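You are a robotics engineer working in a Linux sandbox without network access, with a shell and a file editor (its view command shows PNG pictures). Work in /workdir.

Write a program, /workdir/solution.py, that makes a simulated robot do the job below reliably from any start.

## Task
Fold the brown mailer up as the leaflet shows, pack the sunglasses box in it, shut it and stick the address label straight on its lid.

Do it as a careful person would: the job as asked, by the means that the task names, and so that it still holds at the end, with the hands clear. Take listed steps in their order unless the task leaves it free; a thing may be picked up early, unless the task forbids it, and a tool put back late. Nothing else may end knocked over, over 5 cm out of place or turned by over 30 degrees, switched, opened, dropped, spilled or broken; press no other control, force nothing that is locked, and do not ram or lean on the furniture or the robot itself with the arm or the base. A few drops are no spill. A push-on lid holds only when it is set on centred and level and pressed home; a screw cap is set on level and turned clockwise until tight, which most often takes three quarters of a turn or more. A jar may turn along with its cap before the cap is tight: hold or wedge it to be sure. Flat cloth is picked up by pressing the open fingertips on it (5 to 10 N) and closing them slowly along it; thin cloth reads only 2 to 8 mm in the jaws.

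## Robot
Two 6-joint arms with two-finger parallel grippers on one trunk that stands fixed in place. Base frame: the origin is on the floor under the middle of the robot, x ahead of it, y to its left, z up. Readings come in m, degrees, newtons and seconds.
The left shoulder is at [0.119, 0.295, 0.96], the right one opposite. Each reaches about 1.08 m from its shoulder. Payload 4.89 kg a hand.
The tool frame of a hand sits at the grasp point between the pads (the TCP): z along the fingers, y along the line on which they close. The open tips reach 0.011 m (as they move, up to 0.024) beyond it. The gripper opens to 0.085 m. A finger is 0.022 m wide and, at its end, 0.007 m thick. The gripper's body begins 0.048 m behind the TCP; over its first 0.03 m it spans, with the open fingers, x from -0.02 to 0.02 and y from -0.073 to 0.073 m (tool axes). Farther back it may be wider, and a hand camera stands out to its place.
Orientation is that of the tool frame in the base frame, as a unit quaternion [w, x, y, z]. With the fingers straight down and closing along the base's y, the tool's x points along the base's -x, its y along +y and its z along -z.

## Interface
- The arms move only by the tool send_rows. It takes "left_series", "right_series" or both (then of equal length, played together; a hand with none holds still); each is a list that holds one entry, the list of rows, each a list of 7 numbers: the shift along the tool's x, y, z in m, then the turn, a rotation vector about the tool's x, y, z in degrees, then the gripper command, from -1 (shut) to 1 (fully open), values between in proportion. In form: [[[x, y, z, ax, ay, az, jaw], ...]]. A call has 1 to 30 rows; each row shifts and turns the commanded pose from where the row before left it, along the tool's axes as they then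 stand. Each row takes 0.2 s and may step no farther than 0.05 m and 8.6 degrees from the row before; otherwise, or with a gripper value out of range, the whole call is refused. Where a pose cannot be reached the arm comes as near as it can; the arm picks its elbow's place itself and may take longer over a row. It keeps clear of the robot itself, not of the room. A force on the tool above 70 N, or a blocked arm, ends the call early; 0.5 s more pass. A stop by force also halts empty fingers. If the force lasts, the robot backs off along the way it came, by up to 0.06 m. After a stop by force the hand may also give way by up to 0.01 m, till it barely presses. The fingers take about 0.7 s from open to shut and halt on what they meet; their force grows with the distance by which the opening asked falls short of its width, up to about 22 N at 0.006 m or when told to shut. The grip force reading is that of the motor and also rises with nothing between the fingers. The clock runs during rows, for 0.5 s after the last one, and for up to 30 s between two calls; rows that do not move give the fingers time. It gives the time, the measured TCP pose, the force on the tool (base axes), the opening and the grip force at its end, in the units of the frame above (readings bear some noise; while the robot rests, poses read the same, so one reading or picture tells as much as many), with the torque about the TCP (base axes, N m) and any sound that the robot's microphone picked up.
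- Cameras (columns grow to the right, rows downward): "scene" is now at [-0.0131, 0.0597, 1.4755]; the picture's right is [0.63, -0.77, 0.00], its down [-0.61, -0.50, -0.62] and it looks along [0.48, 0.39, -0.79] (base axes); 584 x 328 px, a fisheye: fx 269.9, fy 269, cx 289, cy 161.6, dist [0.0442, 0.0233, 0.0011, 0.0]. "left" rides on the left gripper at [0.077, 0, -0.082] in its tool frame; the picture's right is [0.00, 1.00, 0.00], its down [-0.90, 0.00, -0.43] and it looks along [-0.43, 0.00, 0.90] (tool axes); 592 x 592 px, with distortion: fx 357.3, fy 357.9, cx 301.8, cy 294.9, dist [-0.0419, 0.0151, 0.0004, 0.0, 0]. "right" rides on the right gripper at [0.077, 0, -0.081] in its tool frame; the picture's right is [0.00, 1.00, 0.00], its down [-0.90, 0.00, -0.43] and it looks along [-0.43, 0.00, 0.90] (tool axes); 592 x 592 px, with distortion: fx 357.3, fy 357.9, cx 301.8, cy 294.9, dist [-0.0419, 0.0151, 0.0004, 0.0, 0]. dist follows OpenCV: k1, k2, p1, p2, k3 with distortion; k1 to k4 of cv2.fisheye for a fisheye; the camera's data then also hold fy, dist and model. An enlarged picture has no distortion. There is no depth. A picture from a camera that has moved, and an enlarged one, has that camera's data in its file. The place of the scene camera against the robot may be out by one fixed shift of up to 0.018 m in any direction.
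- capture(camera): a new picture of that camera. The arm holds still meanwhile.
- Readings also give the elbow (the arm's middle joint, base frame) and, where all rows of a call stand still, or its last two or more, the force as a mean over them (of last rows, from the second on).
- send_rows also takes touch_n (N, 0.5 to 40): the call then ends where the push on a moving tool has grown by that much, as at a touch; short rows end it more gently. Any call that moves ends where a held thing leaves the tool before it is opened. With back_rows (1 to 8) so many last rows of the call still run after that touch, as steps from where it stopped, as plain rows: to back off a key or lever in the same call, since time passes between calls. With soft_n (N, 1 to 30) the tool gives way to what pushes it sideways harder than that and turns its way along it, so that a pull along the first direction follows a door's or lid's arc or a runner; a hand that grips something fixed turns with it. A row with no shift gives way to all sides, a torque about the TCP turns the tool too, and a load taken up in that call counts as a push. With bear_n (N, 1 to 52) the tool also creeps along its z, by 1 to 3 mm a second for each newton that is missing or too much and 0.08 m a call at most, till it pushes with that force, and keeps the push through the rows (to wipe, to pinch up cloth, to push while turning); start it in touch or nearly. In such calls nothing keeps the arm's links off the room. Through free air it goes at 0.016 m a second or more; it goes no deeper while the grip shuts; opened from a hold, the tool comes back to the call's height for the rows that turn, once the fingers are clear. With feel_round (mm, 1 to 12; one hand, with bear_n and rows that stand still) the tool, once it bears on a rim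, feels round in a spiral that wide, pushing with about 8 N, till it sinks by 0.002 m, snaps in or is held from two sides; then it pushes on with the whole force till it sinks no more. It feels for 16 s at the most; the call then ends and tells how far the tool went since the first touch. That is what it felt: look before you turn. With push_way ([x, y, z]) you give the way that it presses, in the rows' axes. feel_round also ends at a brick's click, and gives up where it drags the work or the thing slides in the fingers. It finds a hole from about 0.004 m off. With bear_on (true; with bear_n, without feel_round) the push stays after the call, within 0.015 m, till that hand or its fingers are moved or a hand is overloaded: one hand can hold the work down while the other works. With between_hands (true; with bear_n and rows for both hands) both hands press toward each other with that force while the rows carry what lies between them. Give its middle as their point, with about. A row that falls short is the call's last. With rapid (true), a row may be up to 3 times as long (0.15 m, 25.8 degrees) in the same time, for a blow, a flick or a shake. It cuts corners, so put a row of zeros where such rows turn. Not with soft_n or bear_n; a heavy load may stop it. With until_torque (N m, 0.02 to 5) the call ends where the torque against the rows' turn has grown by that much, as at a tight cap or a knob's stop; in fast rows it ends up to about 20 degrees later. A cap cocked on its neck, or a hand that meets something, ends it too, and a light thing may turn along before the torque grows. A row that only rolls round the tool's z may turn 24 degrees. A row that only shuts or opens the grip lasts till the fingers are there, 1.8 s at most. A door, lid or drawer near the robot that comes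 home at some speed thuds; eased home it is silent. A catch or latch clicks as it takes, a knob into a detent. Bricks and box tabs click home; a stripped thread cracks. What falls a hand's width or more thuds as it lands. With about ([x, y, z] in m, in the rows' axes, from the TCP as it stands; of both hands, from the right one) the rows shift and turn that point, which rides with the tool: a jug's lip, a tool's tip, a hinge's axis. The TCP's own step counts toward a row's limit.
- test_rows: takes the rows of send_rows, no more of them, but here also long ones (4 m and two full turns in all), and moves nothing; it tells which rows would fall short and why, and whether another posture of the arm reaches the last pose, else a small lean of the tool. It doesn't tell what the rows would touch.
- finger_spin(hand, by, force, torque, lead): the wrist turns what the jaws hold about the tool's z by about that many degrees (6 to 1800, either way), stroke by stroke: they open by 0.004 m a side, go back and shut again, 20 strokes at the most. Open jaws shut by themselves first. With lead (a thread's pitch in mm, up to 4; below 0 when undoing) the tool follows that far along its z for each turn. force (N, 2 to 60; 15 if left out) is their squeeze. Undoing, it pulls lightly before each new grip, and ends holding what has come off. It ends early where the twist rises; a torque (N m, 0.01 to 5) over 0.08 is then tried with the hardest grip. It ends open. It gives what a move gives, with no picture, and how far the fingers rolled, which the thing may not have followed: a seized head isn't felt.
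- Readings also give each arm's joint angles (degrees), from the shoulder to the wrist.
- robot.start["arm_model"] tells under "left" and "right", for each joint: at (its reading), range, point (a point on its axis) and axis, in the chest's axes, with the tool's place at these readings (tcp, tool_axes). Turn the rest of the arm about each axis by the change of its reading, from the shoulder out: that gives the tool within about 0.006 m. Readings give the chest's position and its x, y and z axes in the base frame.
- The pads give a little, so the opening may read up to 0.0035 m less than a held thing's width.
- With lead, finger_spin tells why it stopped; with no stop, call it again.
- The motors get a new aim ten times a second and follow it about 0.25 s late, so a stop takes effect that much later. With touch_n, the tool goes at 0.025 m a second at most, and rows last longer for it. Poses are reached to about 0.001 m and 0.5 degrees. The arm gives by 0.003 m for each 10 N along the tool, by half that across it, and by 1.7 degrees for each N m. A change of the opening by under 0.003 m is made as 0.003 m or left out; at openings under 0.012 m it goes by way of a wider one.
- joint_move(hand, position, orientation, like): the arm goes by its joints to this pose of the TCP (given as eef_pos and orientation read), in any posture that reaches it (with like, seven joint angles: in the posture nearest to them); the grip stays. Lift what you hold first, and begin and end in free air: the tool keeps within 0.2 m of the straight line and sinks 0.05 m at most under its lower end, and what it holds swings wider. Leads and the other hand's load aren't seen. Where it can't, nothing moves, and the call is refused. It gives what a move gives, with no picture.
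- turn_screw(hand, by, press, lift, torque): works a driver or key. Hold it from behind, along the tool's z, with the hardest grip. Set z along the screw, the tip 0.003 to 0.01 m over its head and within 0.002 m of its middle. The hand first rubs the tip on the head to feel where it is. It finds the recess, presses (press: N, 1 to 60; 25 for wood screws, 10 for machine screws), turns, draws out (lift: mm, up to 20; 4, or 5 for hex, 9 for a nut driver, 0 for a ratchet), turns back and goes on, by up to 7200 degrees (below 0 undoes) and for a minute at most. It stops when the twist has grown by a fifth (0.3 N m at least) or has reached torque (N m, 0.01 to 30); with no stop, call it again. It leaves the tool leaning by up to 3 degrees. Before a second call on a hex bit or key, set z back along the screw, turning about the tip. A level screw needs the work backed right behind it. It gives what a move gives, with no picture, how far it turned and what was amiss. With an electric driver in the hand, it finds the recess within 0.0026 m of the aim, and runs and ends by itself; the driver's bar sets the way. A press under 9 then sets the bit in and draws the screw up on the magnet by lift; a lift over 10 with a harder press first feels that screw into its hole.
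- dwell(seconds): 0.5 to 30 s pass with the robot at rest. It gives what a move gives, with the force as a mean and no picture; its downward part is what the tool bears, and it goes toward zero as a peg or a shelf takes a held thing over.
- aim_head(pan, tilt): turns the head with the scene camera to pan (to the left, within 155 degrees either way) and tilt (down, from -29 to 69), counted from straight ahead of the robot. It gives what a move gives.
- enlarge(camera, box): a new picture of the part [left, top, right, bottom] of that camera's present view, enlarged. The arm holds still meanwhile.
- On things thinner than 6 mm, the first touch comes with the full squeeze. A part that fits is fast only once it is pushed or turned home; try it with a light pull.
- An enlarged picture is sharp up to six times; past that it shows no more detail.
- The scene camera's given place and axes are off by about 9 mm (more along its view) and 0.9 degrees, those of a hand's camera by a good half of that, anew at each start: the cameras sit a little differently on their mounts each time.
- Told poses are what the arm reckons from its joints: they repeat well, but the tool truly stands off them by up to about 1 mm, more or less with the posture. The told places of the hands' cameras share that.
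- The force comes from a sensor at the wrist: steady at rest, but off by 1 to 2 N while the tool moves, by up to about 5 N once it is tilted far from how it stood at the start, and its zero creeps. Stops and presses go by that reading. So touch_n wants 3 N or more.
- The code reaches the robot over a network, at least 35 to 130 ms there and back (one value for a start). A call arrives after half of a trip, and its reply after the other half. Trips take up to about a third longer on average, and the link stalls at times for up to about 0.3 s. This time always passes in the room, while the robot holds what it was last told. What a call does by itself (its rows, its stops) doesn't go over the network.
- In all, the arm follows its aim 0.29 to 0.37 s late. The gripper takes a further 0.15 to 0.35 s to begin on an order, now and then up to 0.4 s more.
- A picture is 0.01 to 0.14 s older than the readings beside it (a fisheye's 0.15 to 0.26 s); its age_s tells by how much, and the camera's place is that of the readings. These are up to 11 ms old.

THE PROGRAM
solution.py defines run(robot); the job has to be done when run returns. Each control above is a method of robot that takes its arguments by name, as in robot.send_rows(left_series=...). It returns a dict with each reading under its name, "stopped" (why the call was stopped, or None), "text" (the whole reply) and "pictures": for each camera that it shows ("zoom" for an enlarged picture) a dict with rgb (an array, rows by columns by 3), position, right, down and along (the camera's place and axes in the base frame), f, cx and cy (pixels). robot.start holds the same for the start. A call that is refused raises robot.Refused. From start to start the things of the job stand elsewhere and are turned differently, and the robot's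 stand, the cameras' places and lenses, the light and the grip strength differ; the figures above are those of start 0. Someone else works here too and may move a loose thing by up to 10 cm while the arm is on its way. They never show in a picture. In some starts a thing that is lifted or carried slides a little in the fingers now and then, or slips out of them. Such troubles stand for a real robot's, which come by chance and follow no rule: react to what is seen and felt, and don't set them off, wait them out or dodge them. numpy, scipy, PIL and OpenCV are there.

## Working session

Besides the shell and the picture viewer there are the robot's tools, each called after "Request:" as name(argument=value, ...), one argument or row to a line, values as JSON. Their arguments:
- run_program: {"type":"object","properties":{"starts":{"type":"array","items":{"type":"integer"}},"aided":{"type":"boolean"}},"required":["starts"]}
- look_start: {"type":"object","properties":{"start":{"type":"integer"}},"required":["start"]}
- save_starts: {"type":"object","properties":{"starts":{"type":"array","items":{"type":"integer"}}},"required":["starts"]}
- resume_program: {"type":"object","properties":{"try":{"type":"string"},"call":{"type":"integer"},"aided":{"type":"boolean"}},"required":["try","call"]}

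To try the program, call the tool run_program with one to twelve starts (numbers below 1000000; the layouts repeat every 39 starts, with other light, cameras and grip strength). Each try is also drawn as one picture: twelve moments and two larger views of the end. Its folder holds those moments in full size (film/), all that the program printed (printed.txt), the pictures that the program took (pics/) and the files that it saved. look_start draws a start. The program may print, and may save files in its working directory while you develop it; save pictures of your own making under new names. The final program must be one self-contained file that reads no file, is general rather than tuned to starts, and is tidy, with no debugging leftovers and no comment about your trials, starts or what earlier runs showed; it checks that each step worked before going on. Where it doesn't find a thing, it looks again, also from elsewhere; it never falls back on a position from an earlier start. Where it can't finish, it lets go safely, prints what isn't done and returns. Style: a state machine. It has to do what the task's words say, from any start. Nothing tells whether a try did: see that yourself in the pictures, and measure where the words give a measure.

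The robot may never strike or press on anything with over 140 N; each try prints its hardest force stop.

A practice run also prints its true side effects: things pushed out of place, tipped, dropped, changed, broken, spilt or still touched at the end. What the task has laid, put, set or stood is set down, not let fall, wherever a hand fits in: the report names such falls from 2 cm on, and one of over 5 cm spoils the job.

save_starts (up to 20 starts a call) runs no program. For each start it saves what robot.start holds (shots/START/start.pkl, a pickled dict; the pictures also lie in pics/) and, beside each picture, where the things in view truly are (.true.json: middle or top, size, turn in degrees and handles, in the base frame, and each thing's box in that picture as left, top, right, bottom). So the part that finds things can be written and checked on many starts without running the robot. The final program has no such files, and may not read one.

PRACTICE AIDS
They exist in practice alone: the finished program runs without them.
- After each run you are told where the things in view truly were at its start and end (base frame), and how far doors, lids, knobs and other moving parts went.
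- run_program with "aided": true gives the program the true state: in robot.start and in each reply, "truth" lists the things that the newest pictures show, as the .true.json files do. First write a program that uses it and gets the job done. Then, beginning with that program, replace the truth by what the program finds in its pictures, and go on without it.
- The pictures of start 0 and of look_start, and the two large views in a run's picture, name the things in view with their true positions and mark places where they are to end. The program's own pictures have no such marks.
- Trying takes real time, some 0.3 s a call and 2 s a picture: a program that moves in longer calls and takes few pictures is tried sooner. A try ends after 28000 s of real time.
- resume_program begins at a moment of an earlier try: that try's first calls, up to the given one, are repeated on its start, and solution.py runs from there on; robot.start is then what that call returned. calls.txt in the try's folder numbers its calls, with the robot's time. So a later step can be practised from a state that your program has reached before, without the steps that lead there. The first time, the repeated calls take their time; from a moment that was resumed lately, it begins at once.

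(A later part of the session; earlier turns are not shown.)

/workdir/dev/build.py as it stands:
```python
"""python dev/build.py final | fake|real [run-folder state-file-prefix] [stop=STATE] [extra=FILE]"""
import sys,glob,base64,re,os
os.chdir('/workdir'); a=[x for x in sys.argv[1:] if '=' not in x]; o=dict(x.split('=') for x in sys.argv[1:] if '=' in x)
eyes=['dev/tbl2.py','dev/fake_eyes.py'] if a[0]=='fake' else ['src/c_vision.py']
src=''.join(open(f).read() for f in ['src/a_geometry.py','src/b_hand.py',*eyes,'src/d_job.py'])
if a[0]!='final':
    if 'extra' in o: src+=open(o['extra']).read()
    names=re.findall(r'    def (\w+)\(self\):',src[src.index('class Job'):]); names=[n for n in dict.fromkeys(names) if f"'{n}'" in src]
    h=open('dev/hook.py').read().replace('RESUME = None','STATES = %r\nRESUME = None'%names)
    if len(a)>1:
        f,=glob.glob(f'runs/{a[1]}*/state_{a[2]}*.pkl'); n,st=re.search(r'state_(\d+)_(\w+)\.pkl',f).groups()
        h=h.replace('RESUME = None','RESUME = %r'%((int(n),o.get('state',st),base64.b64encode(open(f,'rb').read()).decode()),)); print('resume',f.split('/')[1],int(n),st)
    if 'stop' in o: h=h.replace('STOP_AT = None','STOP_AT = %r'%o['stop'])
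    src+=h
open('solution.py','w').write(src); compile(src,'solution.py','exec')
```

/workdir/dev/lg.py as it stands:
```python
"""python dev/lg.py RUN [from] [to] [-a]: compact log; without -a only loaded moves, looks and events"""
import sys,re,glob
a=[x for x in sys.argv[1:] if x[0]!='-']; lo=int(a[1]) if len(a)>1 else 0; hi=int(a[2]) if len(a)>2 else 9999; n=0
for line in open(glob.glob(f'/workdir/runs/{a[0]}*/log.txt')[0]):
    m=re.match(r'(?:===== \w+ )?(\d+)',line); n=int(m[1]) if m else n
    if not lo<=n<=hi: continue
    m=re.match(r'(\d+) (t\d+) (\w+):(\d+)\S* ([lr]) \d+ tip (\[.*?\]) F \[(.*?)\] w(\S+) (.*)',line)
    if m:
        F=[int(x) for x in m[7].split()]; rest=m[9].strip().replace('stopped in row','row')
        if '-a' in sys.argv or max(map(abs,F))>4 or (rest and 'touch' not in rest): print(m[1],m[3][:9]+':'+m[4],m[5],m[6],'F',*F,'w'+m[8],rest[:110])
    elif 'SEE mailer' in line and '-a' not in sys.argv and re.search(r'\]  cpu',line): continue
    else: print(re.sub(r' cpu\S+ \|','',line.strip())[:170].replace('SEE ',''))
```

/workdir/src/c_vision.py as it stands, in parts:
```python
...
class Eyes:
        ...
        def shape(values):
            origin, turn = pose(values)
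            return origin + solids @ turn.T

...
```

```bash
cd /workdir && cp solution.py dev/final_v1.py && cp -r src dev/src_v1
ls runs/063_start3120 runs/063_start3120/film; wc -l runs/063_start3120/calls.txt; sed -n 335,445p runs/063_start3120/calls.txt | cut -c1-150 | grep -v enlarge | head -90
```

```text
runs/063_start3120:
calls.txt
film
film.png
pics
printed.txt
solution.py

runs/063_start3120/film:
00_0s.png
01_31s.png
02_57s.png
03_95s.png
04_135s.png
05_175s.png
06_258s.png
07_330s.png
08_466s.png
09_643s.png
10_716s.png
11_802s.png
445 runs/063_start3120/calls.txt
341 643.3 s send_rows
342 648.6 s send_rows
343 650.2 s send_rows
344 653.8 s send_rows
354 659.1 s send_rows
358 660.8 s send_rows
359 665.8 s send_rows
360 668.0 s send_rows
363 675.6 s send_rows
364 677.5 s send_rows
365 681.5 s send_rows
366 684.8 s send_rows
367 688.9 s send_rows
368 691.8 s send_rows
369 694.9 s send_rows
370 697.5 s send_rows
371 699.8 s send_rows
372 701.7 s send_rows
373 703.6 s send_rows
374 707.2 s send_rows
378 709.8 s send_rows
379 711.0 s send_rows
380 712.3 s send_rows
381 716.2 s send_rows
388 721.2 s send_rows
392 722.9 s send_rows
393 727.9 s send_rows
394 730.2 s send_rows
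397 736.2 s send_rows
398 740.1 s send_rows
399 742.6 s send_rows
400 746.7 s send_rows
401 750.4 s send_rows
402 753.5 s send_rows
403 756.2 s send_rows
404 758.5 s send_rows
405 760.4 s send_rows
406 762.0 s send_rows
407 765.7 s send_rows
411 768.8 s send_rows
412 770.1 s send_rows
413 771.4 s send_rows
414 775.8 s send_rows
421 781.2 s send_rows
425 783.3 s send_rows
426 784.5 s send_rows
427 787.8 s send_rows
428 789.1 s send_rows
435 793.9 s send_rows
439 796.3 s send_rows
440 797.5 s send_rows
441 800.8 s send_rows
442 802.1 s send_rows
```

View /workdir/runs/063_start3120/film.png

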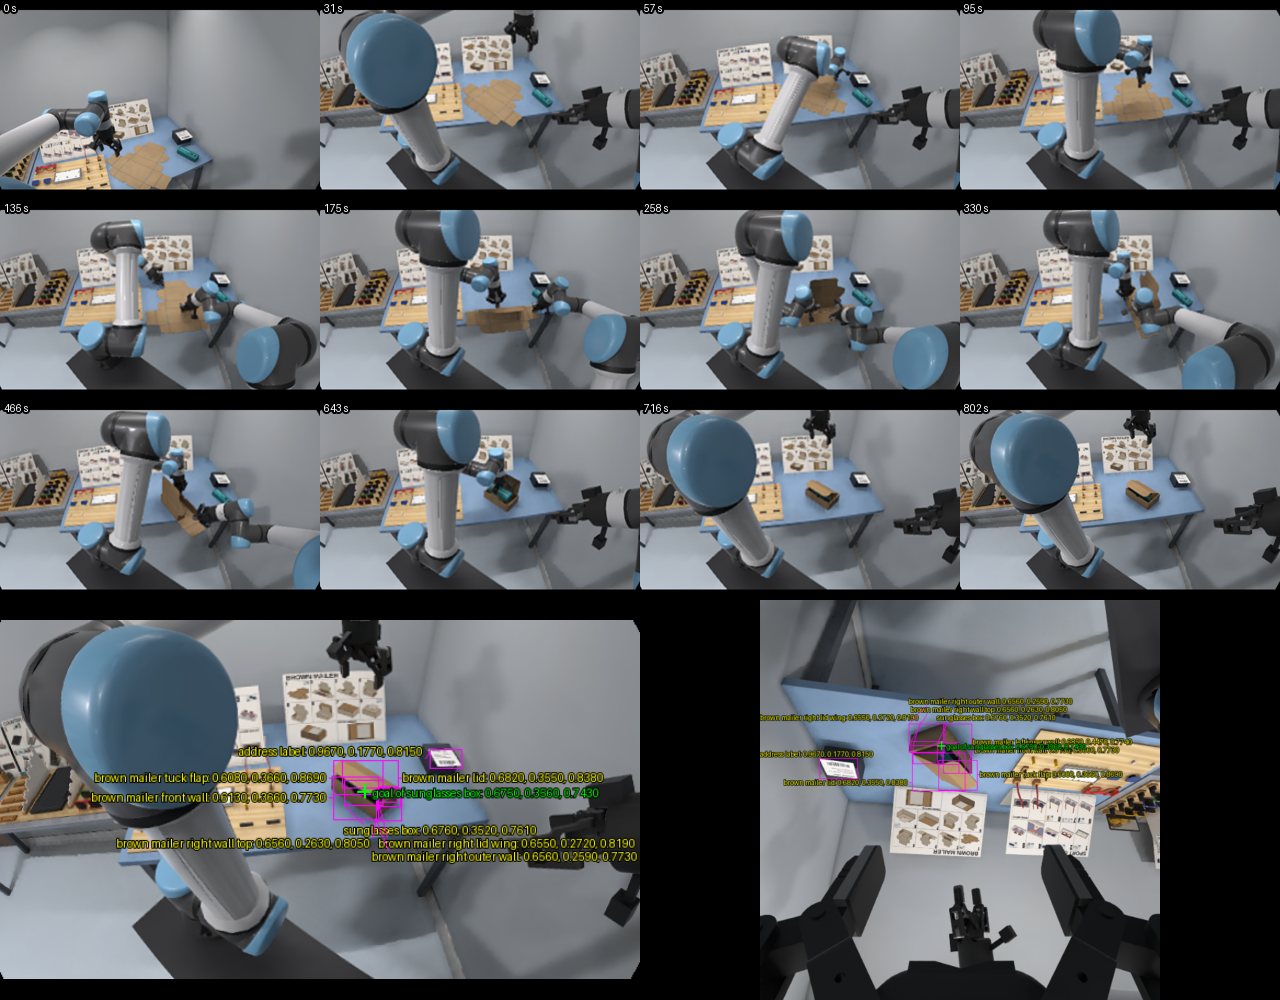

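```bash
cd /workdir && ls runs/063_start3120/pics | grep png | sed -n '/^33[5-9]\|^3[4-8]/p' | tr '\n' ' '; cat dev/shots.py; python dev/shots.py 063_start3120 338 340 345 347 351 362 375 377 382 385
```

```text
336_zoom.png 337_zoom.png 346_zoom.png 347_zoom.png 348_zoom.png 350_zoom.png 351_zoom.png 352_zoom.png 359_zoom.png 360_zoom.png 361_zoom.png 363_zoom.png 364_zoom.png 365_zoom.png 367_zoom.png 368_zoom.png 369_zoom.png 380_zoom.png 381_zoom.png 382_zoom.png 383_zoom.png 384_zoom.png 385_zoom.png """python dev/shots.py RUN call call ... [cols=N size=N]: montage of the pictures of the looks ending at these calls"""
import sys,os; sys.path.insert(0,'/workdir/dev'); from data import *
if os.path.exists('/tmp/m.png'): os.remove('/tmp/m.png')
o=dict(x.split('=') for x in sys.argv[2:] if '=' in x); calls=[int(x) for x in sys.argv[2:] if '=' not in x]
L=load(sys.argv[1]); ims=[(picture(s['path'])['rgb'],'%d %s'%(l['call'],s['camera'])) for l in L if l['call'] in calls for s in l['shots'] if 'path' in s and s['camera'][0] in o.get('cams','lrs')]
sheet(ims,int(o.get('cols',3)),int(o.get('size',440)))Traceback (most recent call last):
  File "/workdir/dev/shots.py", line 5, in <module>
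    L=load(sys.argv[1]); ims=[(picture(s['path'])['rgb'],'%d %s'%(l['call'],s['camera'])) for l in L if l['call'] in calls for s in l['shots'] if 'path' in s and s['camera'][0] in o.get('cams','lrs')]
  File "/workdir/dev/data.py", line 6, in load
    R,=glob.glob(f'/workdir/runs/{run}'); L=pickle.load(open(R+'/looks.pkl','rb'))
                                                        ~~~~^^^^^^^^^^^^^^^^^^^^^
FileNotFoundError: [Errno 2] No such file or directory: '/workdir/runs/063_start3120/looks.pkl'
```

```bash
cd /workdir && cat > dev/mont.py <<'E'
"""python dev/mont.py RUN n n ... : montage of pics/NNN_zoom.png -> /tmp/m.png"""
import sys,cv2,numpy as np
o=dict(x.split('=') for x in sys.argv[2:] if '=' in x); S=int(o.get('size',400)); C=int(o.get('cols',3))
t=[]
for n in [x for x in sys.argv[2:] if '=' not in x]:
    im=cv2.imread(f'/workdir/runs/{sys.argv[1]}/pics/{int(n):03d}_zoom.png'); k=S/max(im.shape[:2]); im=cv2.resize(im,None,fx=k,fy=k,interpolation=cv2.INTER_AREA)
    c=np.zeros((S,S,3),np.uint8); c[:im.shape[0],:im.shape[1]]=im[:S,:S]; cv2.putText(c,n,(4,16),0,.6,(0,255,255),2); t.append(c)
while len(t)%C: t.append(t[0]*0)
cv2.imwrite('/tmp/m.png',np.vstack([np.hstack(t[i:i+C]) for i in range(0,len(t),C)]))
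E
python dev/mont.py 063_start3120 350 351 352 363 365 368 380 381 382
```

```text
(no output)
```

View /tmp/m.png

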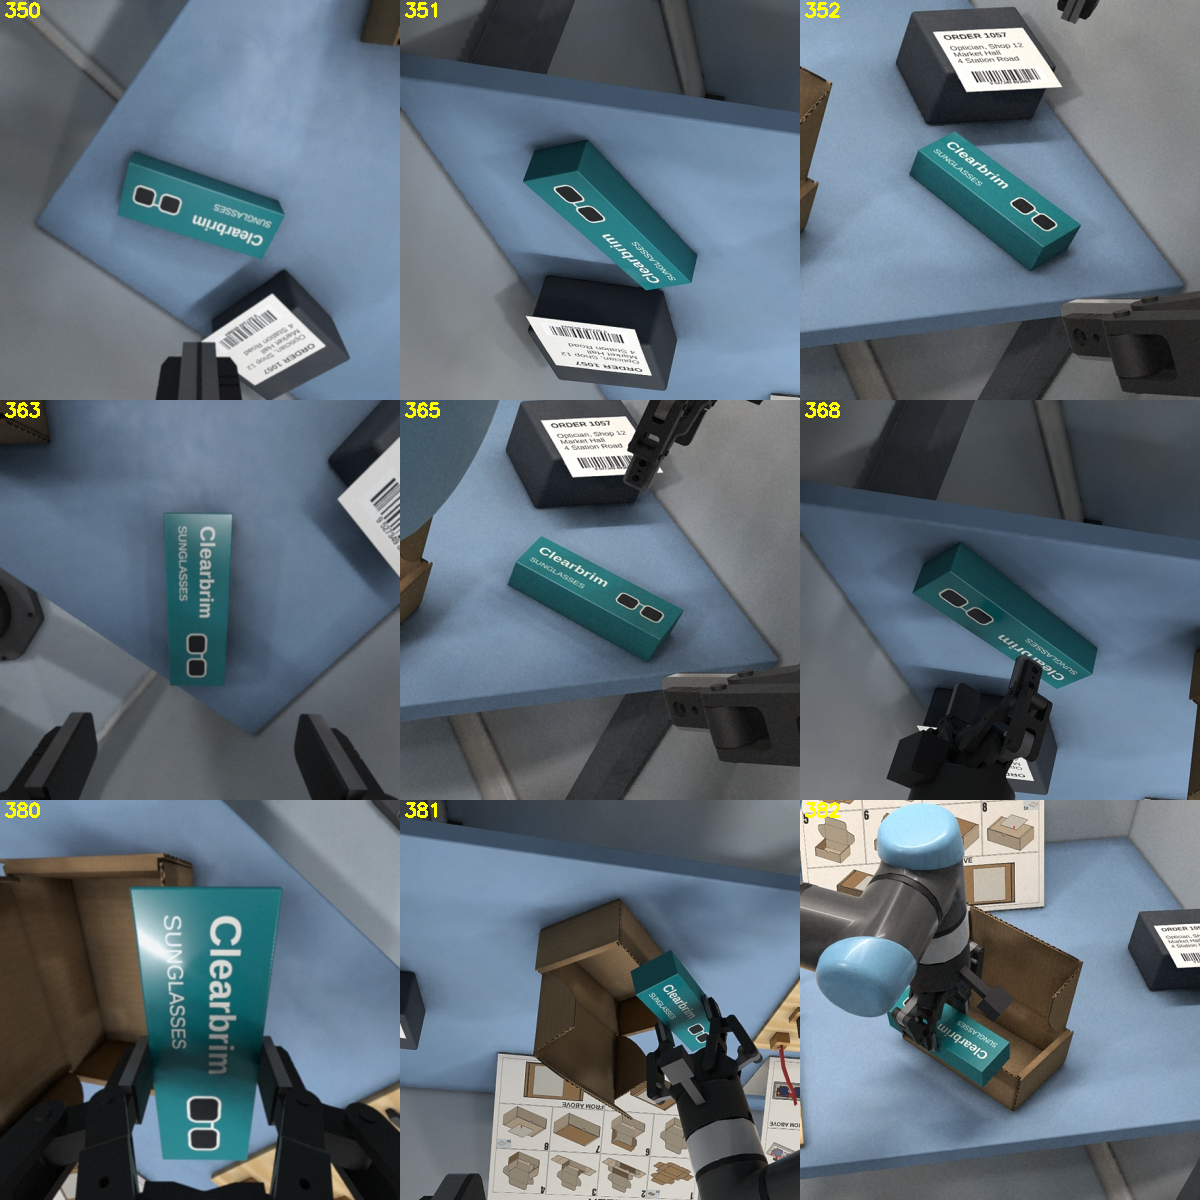

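```bash
cd /workdir && ls runs/063_start3120/pics | grep png | sed -n '/^38[3-9]\|^39\|^4/p' | sed 's/_zoom.png//' | tr '\n' ' '; set -- $(ls runs/063_start3120/pics | grep png | sed -n '/^38[6-9]\|^39\|^4/p' | sed 's/_zoom.png//'); python dev/mont.py 063_start3120 $1 $3 ${10} ${12} ${14} ${15} ${16} ${17} ${18}
```

```text
383 384 385 391 392 393 394 395 396 397 398 399 401 402 403 407 408 422 423 424 430 431 432 433 434 435 437 438 439 443 444 457 458 459 464 465 466 467 468 469 471 472 473 478 479 480 481 482 483 485 486 487 493 494 495 
```

View /tmp/m.png

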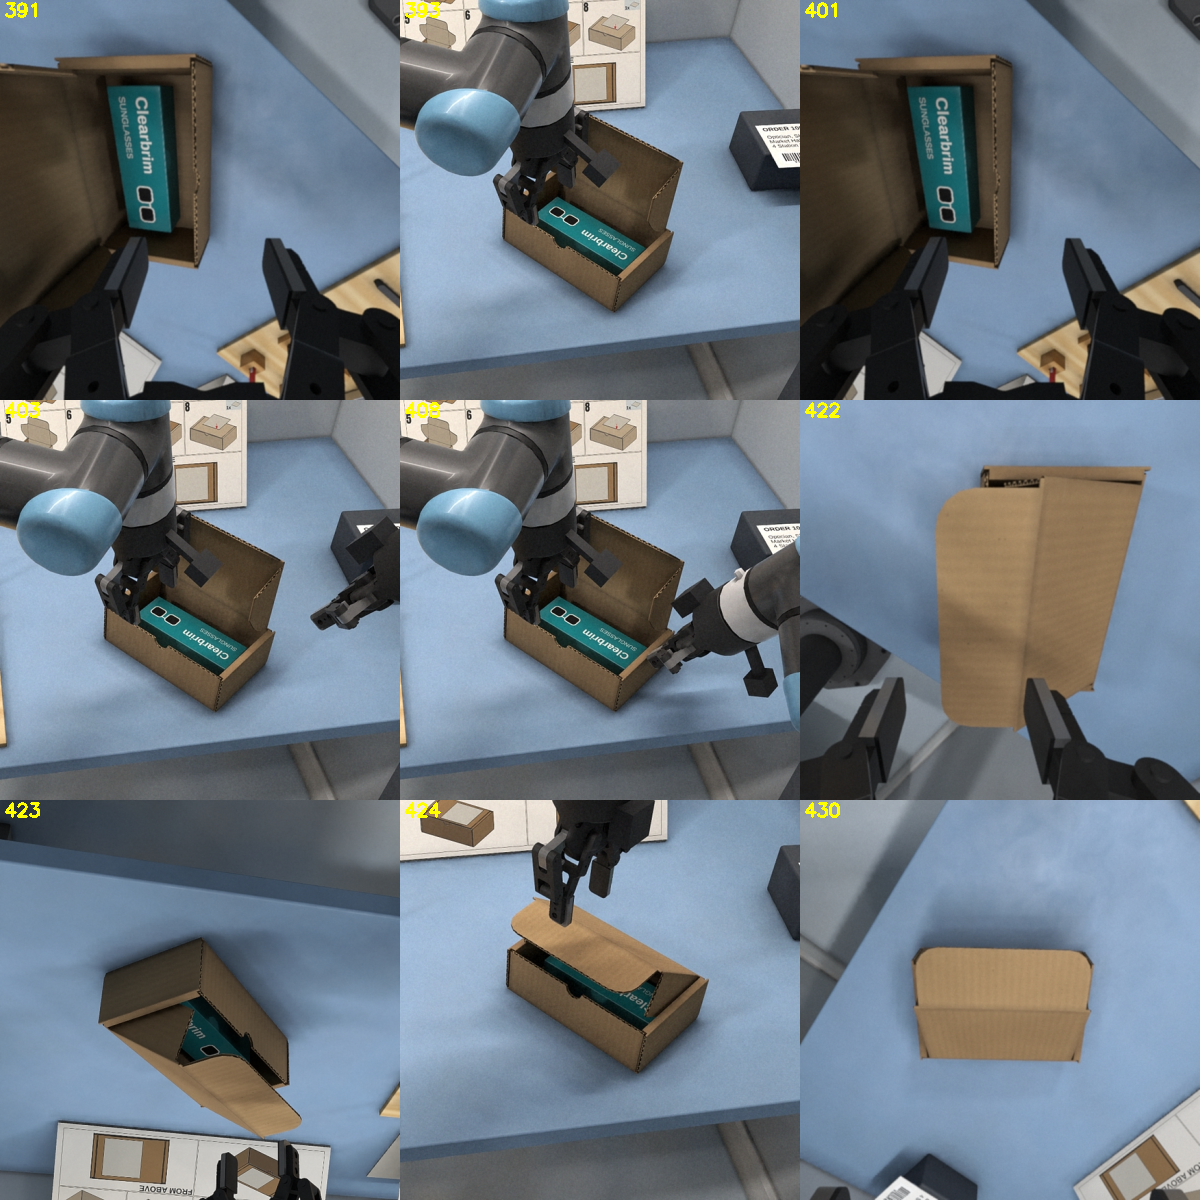

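```bash
cd /workdir && python dev/build.py real
```

```text
(no output)
```

Request:
run_program(
  starts=[3120,1001,9047,10566],
  aided=true,
)

```text
start 3120: the program ran to its end; ended at 823 s after 446 calls; force stops 0; side effects: none; picture: runs/064_start3120/film.png
truly, at the start (base frame, m): brown mailer middle [0.581, 0.401, 0.741], turned -97.0 degrees; sunglasses box middle [0.827, 0.114, 0.758], turned -112.0 degrees; brown mailer inside top [0.585, 0.401, 0.743], turned -97.0 degrees; address label middle [0.967, 0.177, 0.815], turned -49.0 degrees; brow pad middle [0.389, 0.52, 0.754], turned -45.0 degrees; brown mailer front wall middle [0.492, 0.413, 0.741], turned to 0.0 degrees (shut 90.0, open 0.0); ear grip middle [0.438, 0.57, 0.764], turned -45.0 degrees; brown mailer left front ear middle [0.508, 0.533, 0.741], turned to -0.0 degrees (shut 90.0, open 0.0); brown mailer right front ear middle [0.478, 0.292, 0.741], turned to -0.0 degrees (shut 90.0, open 0.0); side shield middle [0.49, 0.622, 0.772], turned -45.0 degrees; brow pad middle [0.328, 0.581, 0.754], turned -45.0 degrees; ear grip middle [0.378, 0.631, 0.764], turned -45.0 degrees; brown mailer left outer wall middle [0.598, 0.53, 0.741], turned to -0.0 degrees (shut 90.0, open 0.0); left sport temple middle [0.543, 0.682, 0.816], turned -45.0 degrees; brown mailer right outer wall middle [0.565, 0.273, 0.741], turned to -0.0 degrees (shut 90.0, open 0.0); side shield middle [0.43, 0.683, 0.772], turned -45.0 degrees
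truly, at the end (base frame, m): brown mailer middle [0.638, 0.357, 0.741], turned -94.0 degrees; sunglasses box middle [0.644, 0.356, 0.761], turned 87.0 degrees; brown mailer inside top [0.642, 0.357, 0.743], turned -94.0 degrees; address label middle [0.638, 0.342, 0.804], turned -94.0 degrees; brown mailer lid middle [0.638, 0.357, 0.802], turned to 91.5 degrees (shut 90.0, open 0.0); brown mailer right wall top middle [0.631, 0.262, 0.805], turned to 84.6 degrees (shut 90.0, open 0.0); brown mailer left wall top middle [0.644, 0.452, 0.805], turned to 85.9 degrees (shut 90.0, open 0.0); brown mailer front wall middle [0.578, 0.361, 0.773], turned to 89.4 degrees (shut 90.0, open 0.0); brown mailer tuck flap middle [0.581, 0.361, 0.772], turned to 88.1 degrees (shut 90.0, open 0.0); brown mailer right lid wing middle [0.633, 0.271, 0.779], turned to 91.0 degrees (shut 90.0, open 0.0); brown mailer right front ear middle [0.598, 0.265, 0.772], turned to 89.6 degrees (shut 90.0, open 0.0); brown mailer right inner wall middle [0.632, 0.266, 0.774], turned to 94.7 degrees (shut 90.0, open 0.0); brown mailer right outer wall middle [0.631, 0.259, 0.773], turned to 89.6 degrees (shut 90.0, open 0.0); brown mailer left lid wing middle [0.644, 0.444, 0.779], turned to 90.6 degrees (shut 90.0, open 0.0); brown mailer left front ear middle [0.611, 0.454, 0.772], turned to 89.5 degrees (shut 90.0, open 0.0); brown mailer back wall middle [0.696, 0.354, 0.773], turned to 90.8 degrees (shut 90.0, open 0.0)
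truly, parts that move: brown mailer front wall turns from 90 (shut) to 0 (open) degrees: 0 at the start, -1.1 to 134.1 on the way, 89.4 at the end; brown mailer left front ear turns from 90 (shut) to 0 (open) degrees: -0 at the start, -0.2 to 160.8 on the way, 89.5 at the end; brown mailer right front ear turns from 90 (shut) to 0 (open) degrees: -0 at the start, -0.2 to 160.8 on the way, 89.6 at the end; brown mailer left outer wall turns from 90 (shut) to 0 (open) degrees: -0 at the start, -0 to 90.4 on the way, 89.6 at the end; brown mailer right outer wall turns from 90 (shut) to 0 (open) degrees: -0 at the start, -0.1 to 90.5 on the way, 89.6 at the end; brown mailer back wall turns from 90 (shut) to 0 (open) degrees: -0 at the start, -0.6 to 160.2 on the way, 90.8 at the end; brown mailer left back ear turns from 90 (shut) to 0 (open) degrees: 0 at the start, -71.5 to 158.2 on the way, 89.5 at the end; brown mailer left wall top turns from 90 (shut) to 0 (open) degrees: 0 at the start, 0 to 98.9 on the way, 85.9 at the end
0 survey; 20 make_room; 20 align; 77 lift_back; 101 raise_back; 130 raise_front; 153 present_side; 168 fold_ears; 184 raise_side; 193 roll_side; 206 fold_wing; 220 present_side; 236 fold_ears; 252 raise_side; 261 roll_side; 274 crease_tuck; 285 fold_wing; 296 face_front; 305 fetch_box; 317 fetch_box; 317 pick_box; 331 pack; 351 face_front; 351 square_wings; 357 shut; 381 peel_label; 400 stick_label; 417 rub_label; The label lies 0.2 degrees from straight.
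The mailer is folded, packed, shut and labelled.

start 1001: the program ran to its end; ended at 772 s after 420 calls; force stops 0; side effects: none; picture: runs/064_start1001/film.png
truly, at the start (base frame, m): brown mailer middle [0.645, 0.309, 0.741], turned -63.0 degrees; sunglasses box middle [0.895, 0.055, 0.758], turned 31.0 degrees; brown mailer inside top [0.648, 0.311, 0.743], turned -63.0 degrees; address label middle [1.021, 0.237, 0.815], turned -62.0 degrees; brow pad middle [0.424, 0.485, 0.754], turned -45.0 degrees; ear grip middle [0.474, 0.535, 0.764], turned -45.0 degrees; brown mailer left front ear middle [0.51, 0.376, 0.741], turned to -0.0 degrees (shut 90.0, open 0.0); brown mailer left wall top middle [0.569, 0.455, 0.741], turned to 0.0 degrees (shut 90.0, open 0.0); brown mailer left inner wall middle [0.553, 0.486, 0.741], turned to 0.0 degrees (shut 90.0, open 0.0); brown mailer left outer wall middle [0.585, 0.424, 0.741], turned to -0.0 degrees (shut 90.0, open 0.0); side shield middle [0.526, 0.587, 0.772], turned -45.0 degrees; brow pad middle [0.363, 0.546, 0.754], turned -45.0 degrees; ear grip middle [0.413, 0.595, 0.764], turned -45.0 degrees; brown mailer front wall middle [0.565, 0.268, 0.741], turned to 0.0 degrees (shut 90.0, open 0.0); left sport temple middle [0.578, 0.647, 0.816], turned -45.0 degrees; brown mailer right inner wall middle [0.736, 0.132, 0.741], turned to 0.0 degrees (shut 90.0, open 0.0)
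truly, at the end (base frame, m): brown mailer middle [0.686, 0.322, 0.741], turned -99.0 degrees; sunglasses box middle [0.694, 0.319, 0.761], turned 82.0 degrees; brown mailer inside top [0.69, 0.321, 0.743], turned -99.0 degrees; address label middle [0.687, 0.306, 0.804], turned -98.0 degrees; brown mailer lid middle [0.687, 0.321, 0.802], turned to 91.5 degrees (shut 90.0, open 0.0); brown mailer right wall top middle [0.672, 0.227, 0.805], turned to 84.7 degrees (shut 90.0, open 0.0); brown mailer left wall top middle [0.7, 0.416, 0.805], turned to 84.7 degrees (shut 90.0, open 0.0); brown mailer front wall middle [0.628, 0.33, 0.773], turned to 89.4 degrees (shut 90.0, open 0.0); brown mailer tuck flap middle [0.631, 0.33, 0.772], turned to 88.1 degrees (shut 90.0, open 0.0); brown mailer right lid wing middle [0.674, 0.237, 0.779], turned to 92.8 degrees (shut 90.0, open 0.0); brown mailer right front ear middle [0.639, 0.232, 0.772], turned to 89.5 degrees (shut 90.0, open 0.0); brown mailer right inner wall middle [0.673, 0.231, 0.774], turned to 94.7 degrees (shut 90.0, open 0.0); brown mailer right outer wall middle [0.672, 0.224, 0.773], turned to 89.6 degrees (shut 90.0, open 0.0); brown mailer left lid wing middle [0.7, 0.407, 0.779], turned to 91.3 degrees (shut 90.0, open 0.0); brown mailer back wall middle [0.744, 0.313, 0.773], turned to 90.8 degrees (shut 90.0, open 0.0); brown mailer left front ear middle [0.668, 0.421, 0.772], turned to 89.5 degrees (shut 90.0, open 0.0)
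truly, parts that move: brown mailer left front ear turns from 90 (shut) to 0 (open) degrees: -0 at the start, -0.6 to 159.3 on the way, 89.5 at the end; brown mailer left wall top turns from 90 (shut) to 0 (open) degrees: 0 at the start, 0 to 98.9 on the way, 84.7 at the end; brown mailer left inner wall turns from 90 (shut) to 0 (open) degrees: 0 at the start, 0 to 110.3 on the way, 94.6 at the end; brown mailer left outer wall turns from 90 (shut) to 0 (open) degrees: -0 at the start, -0 to 90.4 on the way, 89.6 at the end; brown mailer front wall turns from 90 (shut) to 0 (open) degrees: 0 at the start, -1.2 to 134.5 on the way, 89.4 at the end; brown mailer right inner wall turns from 90 (shut) to 0 (open) degrees: 0 at the start, 0 to 102.4 on the way, 94.7 at the end; brown mailer left back ear turns from 90 (shut) to 0 (open) degrees: 0 at the start, -73.3 to 157.9 on the way, 89.5 at the end; brown mailer back wall turns from 90 (shut) to 0 (open) degrees: -0 at the start, -0.7 to 160.8 on the way, 90.8 at the end
0 survey; 20 make_room; 20 align; 54 lift_back; 78 raise_back; 107 raise_front; 130 present_side; 145 fold_ears; 161 raise_side; 170 roll_side; 184 fold_wing; 198 present_side; 214 fold_ears; 230 raise_side; 239 roll_side; 252 crease_tuck; 263 fold_wing; 274 face_front; 283 fetch_box; 295 fetch_box; 295 pick_box; 309 pack; 328 face_front; 328 square_wings; 331 shut; 355 peel_label; 374 stick_label; 391 rub_label; The label lies 0.7 degrees from straight.
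The mailer is folded, packed, shut and labelled.

start 9047: the program ran to its end; ended at 802 s after 421 calls; force stops 0; side effects: none; picture: runs/064_start9047/film.png
truly, at the start (base frame, m): brown mailer middle [0.675, 0.346, 0.741], turned -19.0 degrees; sunglasses box middle [0.866, 0.116, 0.758], turned 12.0 degrees; brown mailer inside top [0.677, 0.35, 0.743], turned -19.0 degrees; address label middle [0.965, 0.292, 0.815], turned -56.0 degrees; left sport temple middle [0.543, 0.682, 0.816], turned -45.0 degrees; side shield middle [0.49, 0.622, 0.772], turned -45.0 degrees; ear grip middle [0.438, 0.57, 0.764], turned -45.0 degrees; right sport temple middle [0.49, 0.735, 0.816], turned -45.0 degrees; brown mailer left lid wing middle [0.628, 0.552, 0.741], turned to 0.0 degrees (shut 90.0, open 0.0); brown mailer left back ear middle [0.589, 0.469, 0.741], turned to 0.0 degrees (shut 90.0, open 0.0); side shield middle [0.43, 0.683, 0.772], turned -45.0 degrees; brow pad middle [0.389, 0.52, 0.754], turned -45.0 degrees; ear grip middle [0.378, 0.631, 0.764], turned -45.0 degrees; brown mailer left inner wall middle [0.486, 0.409, 0.741], turned to 0.0 degrees (shut 90.0, open 0.0); brown mailer left wall top middle [0.519, 0.398, 0.741], turned to 0.0 degrees (shut 90.0, open 0.0); brown mailer left outer wall middle [0.552, 0.387, 0.741], turned to -0.0 degrees (shut 90.0, open 0.0)
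truly, at the end (base frame, m): brown mailer middle [0.639, 0.362, 0.741], turned -91.0 degrees; brown mailer inside top [0.643, 0.362, 0.743], turned -91.0 degrees; address label middle [0.641, 0.347, 0.804], turned -92.0 degrees; brown mailer lid middle [0.64, 0.362, 0.802], turned to 91.5 degrees (shut 90.0, open 0.0); brown mailer right wall top middle [0.637, 0.266, 0.805], turned to 87.7 degrees (shut 90.0, open 0.0); brown mailer left wall top middle [0.641, 0.457, 0.805], turned to 86.1 degrees (shut 90.0, open 0.0); brown mailer front wall middle [0.58, 0.363, 0.773], turned to 89.4 degrees (shut 90.0, open 0.0); brown mailer tuck flap middle [0.583, 0.363, 0.772], turned to 88.1 degrees (shut 90.0, open 0.0); brown mailer right lid wing middle [0.638, 0.275, 0.779], turned to 92.0 degrees (shut 90.0, open 0.0); brown mailer right front ear middle [0.604, 0.267, 0.772], turned to 89.5 degrees (shut 90.0, open 0.0); brown mailer right inner wall middle [0.637, 0.27, 0.774], turned to 91.6 degrees (shut 90.0, open 0.0); brown mailer right outer wall middle [0.637, 0.263, 0.773], turned to 89.6 degrees (shut 90.0, open 0.0); brown mailer left lid wing middle [0.642, 0.448, 0.779], turned to 92.5 degrees (shut 90.0, open 0.0); brown mailer left front ear middle [0.608, 0.457, 0.772], turned to 89.5 degrees (shut 90.0, open 0.0); brown mailer back wall middle [0.698, 0.361, 0.773], turned to 90.8 degrees (shut 90.0, open 0.0); brown mailer left inner wall middle [0.641, 0.453, 0.774], turned to 93.2 degrees (shut 90.0, open 0.0)
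truly, parts that move: brown mailer left lid wing turns from 90 (shut) to 0 (open) degrees: 0 at the start, 0 to 157.6 on the way, 92.5 at the end; brown mailer left back ear turns from 90 (shut) to 0 (open) degrees: 0 at the start, -72.7 to 158.8 on the way, 89.5 at the end; brown mailer left inner wall turns from 90 (shut) to 0 (open) degrees: 0 at the start, 0 to 109.8 on the way, 93.2 at the end; brown mailer left wall top turns from 90 (shut) to 0 (open) degrees: 0 at the start, 0 to 98.9 on the way, 86.1 at the end; brown mailer left outer wall turns from 90 (shut) to 0 (open) degrees: -0 at the start, -0 to 90.4 on the way, 89.6 at the end; brown mailer back wall turns from 90 (shut) to 0 (open) degrees: -0 at the start, -0.7 to 160.6 on the way, 90.8 at the end; brown mailer lid turns from 90 (shut) to 0 (open) degrees: -0 at the start, -1.1 to 91.5 on the way, 91.5 at the end; brown mailer front wall turns from 90 (shut) to 0 (open) degrees: 0 at the start, -1.2 to 133.8 on the way, 89.4 at the end
0 survey; 20 make_room; 20 align; 55 lift_back; 79 raise_back; 108 raise_front; 131 present_side; 146 fold_ears; 162 raise_side; 171 roll_side; 184 fold_wing; 198 present_side; 214 fold_ears; 230 raise_side; 239 roll_side; 252 crease_tuck; 263 fold_wing; 274 face_front; 283 fetch_box; 295 fetch_box; 295 pick_box; 309 pack; 328 face_front; 328 square_wings; 331 shut; 356 peel_label; 375 stick_label; 392 rub_label; The label lies 0.3 degrees from straight.
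The mailer is folded, packed, shut and labelled.

start 10566: the program ran to its end; ended at 880 s after 515 calls; force stops 0; side effects: none; picture: runs/064_start10566/film.png
truly, at the start (base frame, m): brown mailer middle [0.693, 0.417, 0.741], turned 37.0 degrees; sunglasses box middle [0.811, 0.137, 0.758], turned 71.0 degrees; brown mailer inside top [0.691, 0.42, 0.743], turned 37.0 degrees; address label middle [0.923, 0.31, 0.815], turned -33.0 degrees; left sport temple middle [0.507, 0.717, 0.816], turned -45.0 degrees; right sport temple middle [0.454, 0.77, 0.816], turned -45.0 degrees; side shield middle [0.455, 0.657, 0.772], turned -45.0 degrees; ear grip middle [0.403, 0.605, 0.764], turned -45.0 degrees; side shield middle [0.394, 0.718, 0.772], turned -45.0 degrees; brown mailer tuck flap middle [0.536, 0.63, 0.741], turned to -0.0 degrees (shut 90.0, open 0.0); ear grip middle [0.342, 0.666, 0.764], turned -45.0 degrees; brow pad middle [0.354, 0.556, 0.754], turned -45.0 degrees; brown mailer lid middle [0.587, 0.561, 0.741], turned to -0.0 degrees (shut 90.0, open 0.0); brown mailer left lid wing middle [0.497, 0.496, 0.741], turned to 0.0 degrees (shut 90.0, open 0.0); brow pad middle [0.293, 0.617, 0.754], turned -45.0 degrees; brown mailer right lid wing middle [0.675, 0.628, 0.741], turned to 0.0 degrees (shut 90.0, open 0.0)
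truly, at the end (base frame, m): brown mailer middle [0.611, 0.395, 0.741], turned -92.0 degrees; sunglasses box middle [0.619, 0.394, 0.761], turned -92.0 degrees; brown mailer inside top [0.615, 0.395, 0.743], turned -92.0 degrees; address label middle [0.613, 0.38, 0.804], turned -92.0 degrees; brown mailer lid middle [0.612, 0.395, 0.802], turned to 91.5 degrees (shut 90.0, open 0.0); brown mailer right wall top middle [0.609, 0.3, 0.805], turned to 86.5 degrees (shut 90.0, open 0.0); brown mailer left wall top middle [0.614, 0.49, 0.805], turned to 85.3 degrees (shut 90.0, open 0.0); brown mailer front wall middle [0.552, 0.397, 0.773], turned to 89.4 degrees (shut 90.0, open 0.0); brown mailer tuck flap middle [0.555, 0.396, 0.772], turned to 88.1 degrees (shut 90.0, open 0.0); brown mailer right lid wing middle [0.61, 0.309, 0.779], turned to 91.7 degrees (shut 90.0, open 0.0); brown mailer right front ear middle [0.576, 0.301, 0.772], turned to 89.5 degrees (shut 90.0, open 0.0); brown mailer right inner wall middle [0.609, 0.304, 0.774], turned to 92.8 degrees (shut 90.0, open 0.0); brown mailer right outer wall middle [0.609, 0.296, 0.773], turned to 89.6 degrees (shut 90.0, open 0.0); brown mailer left lid wing middle [0.615, 0.482, 0.779], turned to 90.9 degrees (shut 90.0, open 0.0); brown mailer left front ear middle [0.581, 0.491, 0.772], turned to 89.5 degrees (shut 90.0, open 0.0); brown mailer back wall middle [0.67, 0.393, 0.773], turned to 90.8 degrees (shut 90.0, open 0.0)
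truly, parts that move: brown mailer tuck flap turns from 90 (shut) to 0 (open) degrees: -0 at the start, -0 to 117.5 on the way, 88.1 at the end; brown mailer lid turns from 90 (shut) to 0 (open) degrees: -0 at the start, -1 to 91.5 on the way, 91.5 at the end; brown mailer left lid wing turns from 90 (shut) to 0 (open) degrees: 0 at the start, 0 to 155.5 on the way, 90.9 at the end; brown mailer right lid wing turns from 90 (shut) to 0 (open) degrees: 0 at the start, 0 to 156.8 on the way, 91.7 at the end; brown mailer back wall turns from 90 (shut) to 0 (open) degrees: -0 at the start, -0.7 to 161 on the way, 90.8 at the end; brown mailer left back ear turns from 90 (shut) to 0 (open) degrees: 0 at the start, -74.1 to 157.5 on the way, 89.5 at the end; brown mailer left outer wall turns from 90 (shut) to 0 (open) degrees: -0 at the start, -0 to 90.4 on the way, 89.6 at the end; brown mailer right back ear turns from 90 (shut) to 0 (open) degrees: 0 at the start, -74.1 to 152.9 on the way, 89.5 at the end
0 survey; 20 make_room; 20 align; 109 lift_back; 133 raise_back; 162 raise_front; 185 present_side; 200 fold_ears; 216 raise_side; 225 roll_side; 239 fold_wing; 253 present_side; 269 fold_ears; 285 raise_side; 294 roll_side; 307 crease_tuck; 318 fold_wing; 329 face_front; 338 fetch_box; 350 fetch_box; 350 pick_box; TROUBLE the sunglasses box is not between the fingers
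pick_box: the sunglasses box is not between the fingers
365 recover; 376 face_front; 376 fetch_box; 388 fetch_box; 388 pick_box; 402 pack; 422 face_front; 422 square_wings; 425 shut; 450 peel_label; 469 stick_label; 486 rub_label; The label lies 0.1 degrees from straight.
The mailer is folded, packed, shut and labelled.
```

```bash
cd /workdir
python dev/lg.py 064_start3120 349 381 -a | cut -c1-210; python dev/lg.py 064_start3120 274 285 -a | cut -c1-170
```

```text
351 shows 0.8486842105263158
===== face_front 351
===== square_wings 351
354 mailer [-445 160 -52] err 1.8 0.2 0.2 l-wing56
355 square_wi:1677 l [-121 11 130] F 0 -1 -1 w0.0 
356 square_wi:1678 l [-95 12 130] F -1 -1 -1 w0.0 M=[-446 161 1 -52] lwing=96
357 square_wi:1679 l [-0 -121 200] F -1 0 0 w0.0 lwing=91
===== shut 357
358 hover:1101 r [167 -0 175] F -1 1 0 w0.0 
361 mailer [-445 160 -52] err 0.7 0.2 0.2 
362 hold_down:1117 r [140 -0 126] F 0 1 -1 w0.0 
363 hold_down:1117 r [104 -0 61] F 0 1 0 w0.0 row 21 touch M=[-447 162 1 -52]
364 hold_down:1117 r [104 -0 60] F 0 0 15 w0.0 
366 mailer [-445 161 -52] err 1.3 1.3 0.2 
367 shut:1701 l [-1 83 145] F 0 1 1 w0.0 PIN[104 -1 60][-0 -0 14]
368 shut:1702 l [-0 -3 123] F -1 3 4 w0.0 PIN[104 -1 60][-0 -0 14] M=[-447 162 1 -51] bw=91 lid=44
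369 shut:1705 l [-0 -4 123] F 1 2 2 w68.9 PIN[104 -1 60][1 -1 15] M=[-448 160 1 -50] B=[-443 164 21 130]
370 shut:1706 l [-1 -5 125] F 0 -4 2 w35.6 row 17 (left hand): the held thing left the tool; the commanded pose is now the measured one PIN[104 -1 60][0 
371 shut:1706 l [-0 -3 122] F 0 -5 2 w35.6 PIN[104 -1 60][0 -0 14] lid=46 tuck=117
372 shut:1708 l [-0 -20 96] F -1 -6 1 w36.4 PIN[104 -1 60][0 0 14] M=[-448 162 1 -51] B=[-442 164 21 130] lid=66 tuck=118
373 shut:1709 l [-0 -18 95] F 0 -1 2 w55.7 PIN[104 -1 59][0 -0 14] fw=88 tuck=103
374 shut:1710 l [-0 -25 65] F -1 0 1 w55.7 PIN[104 -1 59][0 -0 14] fw=89 lid=88 tuck=92
375 shut:1711 l [-0 -23 61] F 0 1 10 w56.8 PIN[104 -1 59][0 0 14] lid=91 tuck=88
376 shut:1712 l [-0 -25 195] F 0 -1 0 w55.2 PIN[104 -1 59][1 -0 15] bw=91
377 shut:1713 r [151 -1 141] F 0 0 -1 w0.0 
378 stand_off:1126 r [433 -279 473] F 1 0 -2 w84.8 
381 mailer [-447 160 -51] err 1.6 -0.1 0.3 
===== peel_label 381
274 roll_side:1515 r [-98 -20 145] F 2 0 0 w0.0 PIN[49 -58 25][-3 1 16]
===== crease_tuck 274
275 crease_tu:1526 r [-220 19 228] F 0 -1 -2 w50.4 PIN[49 -59 25][-3 1 16]
277 mailer [-484 99 112] err -1.4 0.6 -0.3 
278 crease_tu:1531 r [-60 58 209] F 0 0 -3 w50.4 PIN[49 -59 25][-3 0 16] M=[-483 101 1 112]
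279 crease_tu:1532 r [-57 58 210] F 0 0 -3 w2.8 PIN[49 -59 25][-3 0 16] M=[-483 101 2 112] lid=0
280 crease_tu:1535 r [-58 26 174] F 7 -1 1 w2.8 PIN[49 -58 25][-4 2 14] M=[-483 99 1 112] bw=89 lid=2 tuck=96
281 crease_tu:1536 r [-58 31 194] F 6 -1 -2 w2.8 PIN[49 -58 25][-3 2 14] bw=90 lid=1 tuck=60
282 crease_tu:1537 r [-60 30 194] F 0 0 -4 w36.1 PIN[49 -58 25][-3 2 14] M=[-483 99 2 112] tuck=50
283 crease_tu:1538 r [-220 19 219] F 0 0 -2 w36.1 PIN[49 -58 25][-3 1 16] M=[-483 99 1 112]
285 mailer [-484 98 112] err -1.2 0.8 0.2 
===== fold_wing 285
```

```bash
cd /workdir && for r in runs/06[014]_start* runs/057_start*; do n=$(basename $r); echo -n "$n "; python dev/lg.py $n 0 600 -a | awk '/===== crease_tuck/{p=1} /===== peel_label/{p=0} p' | grep -o "tuck=[-0-9]*\|===== shut" | tr '\n' ' ' | sed 's/tuck=//g; s/===== shut/|/'; echo; done
```

```text
060_start162 97 60 50 | 116 103 90 88 
060_start171 2 96 59 50 | 107 102 91 88 
060_start177 0 96 59 50 | 51 119 120 103 92 88 
060_start180 96 59 50 49 | 115 103 91 88 
060_start183 96 59 50 | 116 115 103 91 88 
060_start184 -0 96 58 50 | 49 111 110 102 90 88 
060_start188 97 60 50 49 | 116 114 103 92 88 
060_start189 0 96 59 50 | 110 111 103 92 88 
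061_start200 97 60 51 | 50 120 103 91 88 
061_start211 96 59 50 | 115 103 91 88 
061_start215 96 59 50 | 114 103 91 88 
061_start220 97 60 51 | 50 109 108 102 91 88 
061_start221 96 59 50 | 115 116 103 92 88 
061_start222 97 60 50 | 119 117 103 90 88 
061_start225 -0 96 59 50 49 | 111 112 103 93 88 
061_start232 96 60 50 | 115 116 103 91 88 
061_start233 96 59 50 | 115 114 103 91 88 
064_start1001 0 96 59 50 | 116 117 104 93 88 
064_start10566 96 59 50 49 | 118 103 90 88 
064_start3120 96 60 50 | 117 118 103 92 88 
064_start9047 96 59 50 49 48 | 52 124 125 104 92 88 
057_start118 0 95 58 49 | 111 104 103 92 88 
057_start124 97 59 50 | 114 113 102 91 88 
057_start127 97 60 50 | 105 102 92 88 
057_start131 0 97 60 50 49 | 114 112 102 91 88 
057_start140 -0 95 58 50 49 | 114 103 91 88 
057_start152 96 59 50 | 118 103 92 88 
```

```bash
cd /workdir && python - <<'E'
def show(r,a,b):
    L=[l.split() for l in open(f'runs/{r}/calls.txt')]
    L=[(int(l[0]),float(l[1]),l[3]) for l in L if l[0].isdigit()]
    print(r,' '.join(f"{n}{'e' if k=='enlarge' else ':%.1f'%(t-L[i-1][1])}" for i,(n,t,k) in enumerate(L) if a<=n<=b))
show('063_start3120',341,412); show('064_start3120',344,384)
E
head -3 runs/063_start3120/calls.txt; python dev/mont.py 063_start3120 397 398 402 407 431 438 444 457 458 size=400
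```

```text
063_start3120 341:1.8 342:5.3 343:1.6 344:3.6 345e 346e 347e 348e 349e 350e 351e 352e 353e 354:4.3 355e 356e 357e 358:1.4 359:5.0 360:2.2 361e 362e 363:7.4 364:1.9 365:4.0 366:3.3 367:4.1 368:2.9 369:3.1 370:2.6 371:2.3 372:1.9 373:1.9 374:3.6 375e 376e 377e 378:2.4 379:1.2 380:1.3 381:3.9 382e 383e 384e 385e 386e 387e 388:4.1 389e 390e 391e 392:1.5 393:5.0 394:2.3 395e 396e 397:5.8 398:3.9 399:2.5 400:4.1 401:3.7 402:3.1 403:2.7 404:2.3 405:1.9 406:1.6 407:3.7 408e 409e 410e 411:2.8 412:1.3
064_start3120 344:2.2 345:3.5 346e 347e 348e 349e 350e 351e 352e 353e 354e 355:7.0 356:3.1 357:4.7 358:4.1 359e 360e 361e 362:1.4 363:4.9 364:2.3 365e 366e 367:5.4 368:3.9 369:2.5 370:4.1 371:0.9 372:2.8 373:4.0 374:2.7 375:2.2 376:1.9 377:1.7 378:3.4 379e 380e 381e 382:7.8 383:1.5 384e
1 1.4 s aim_head
2 1.5 s capture
3 5.4 s aim_head
```

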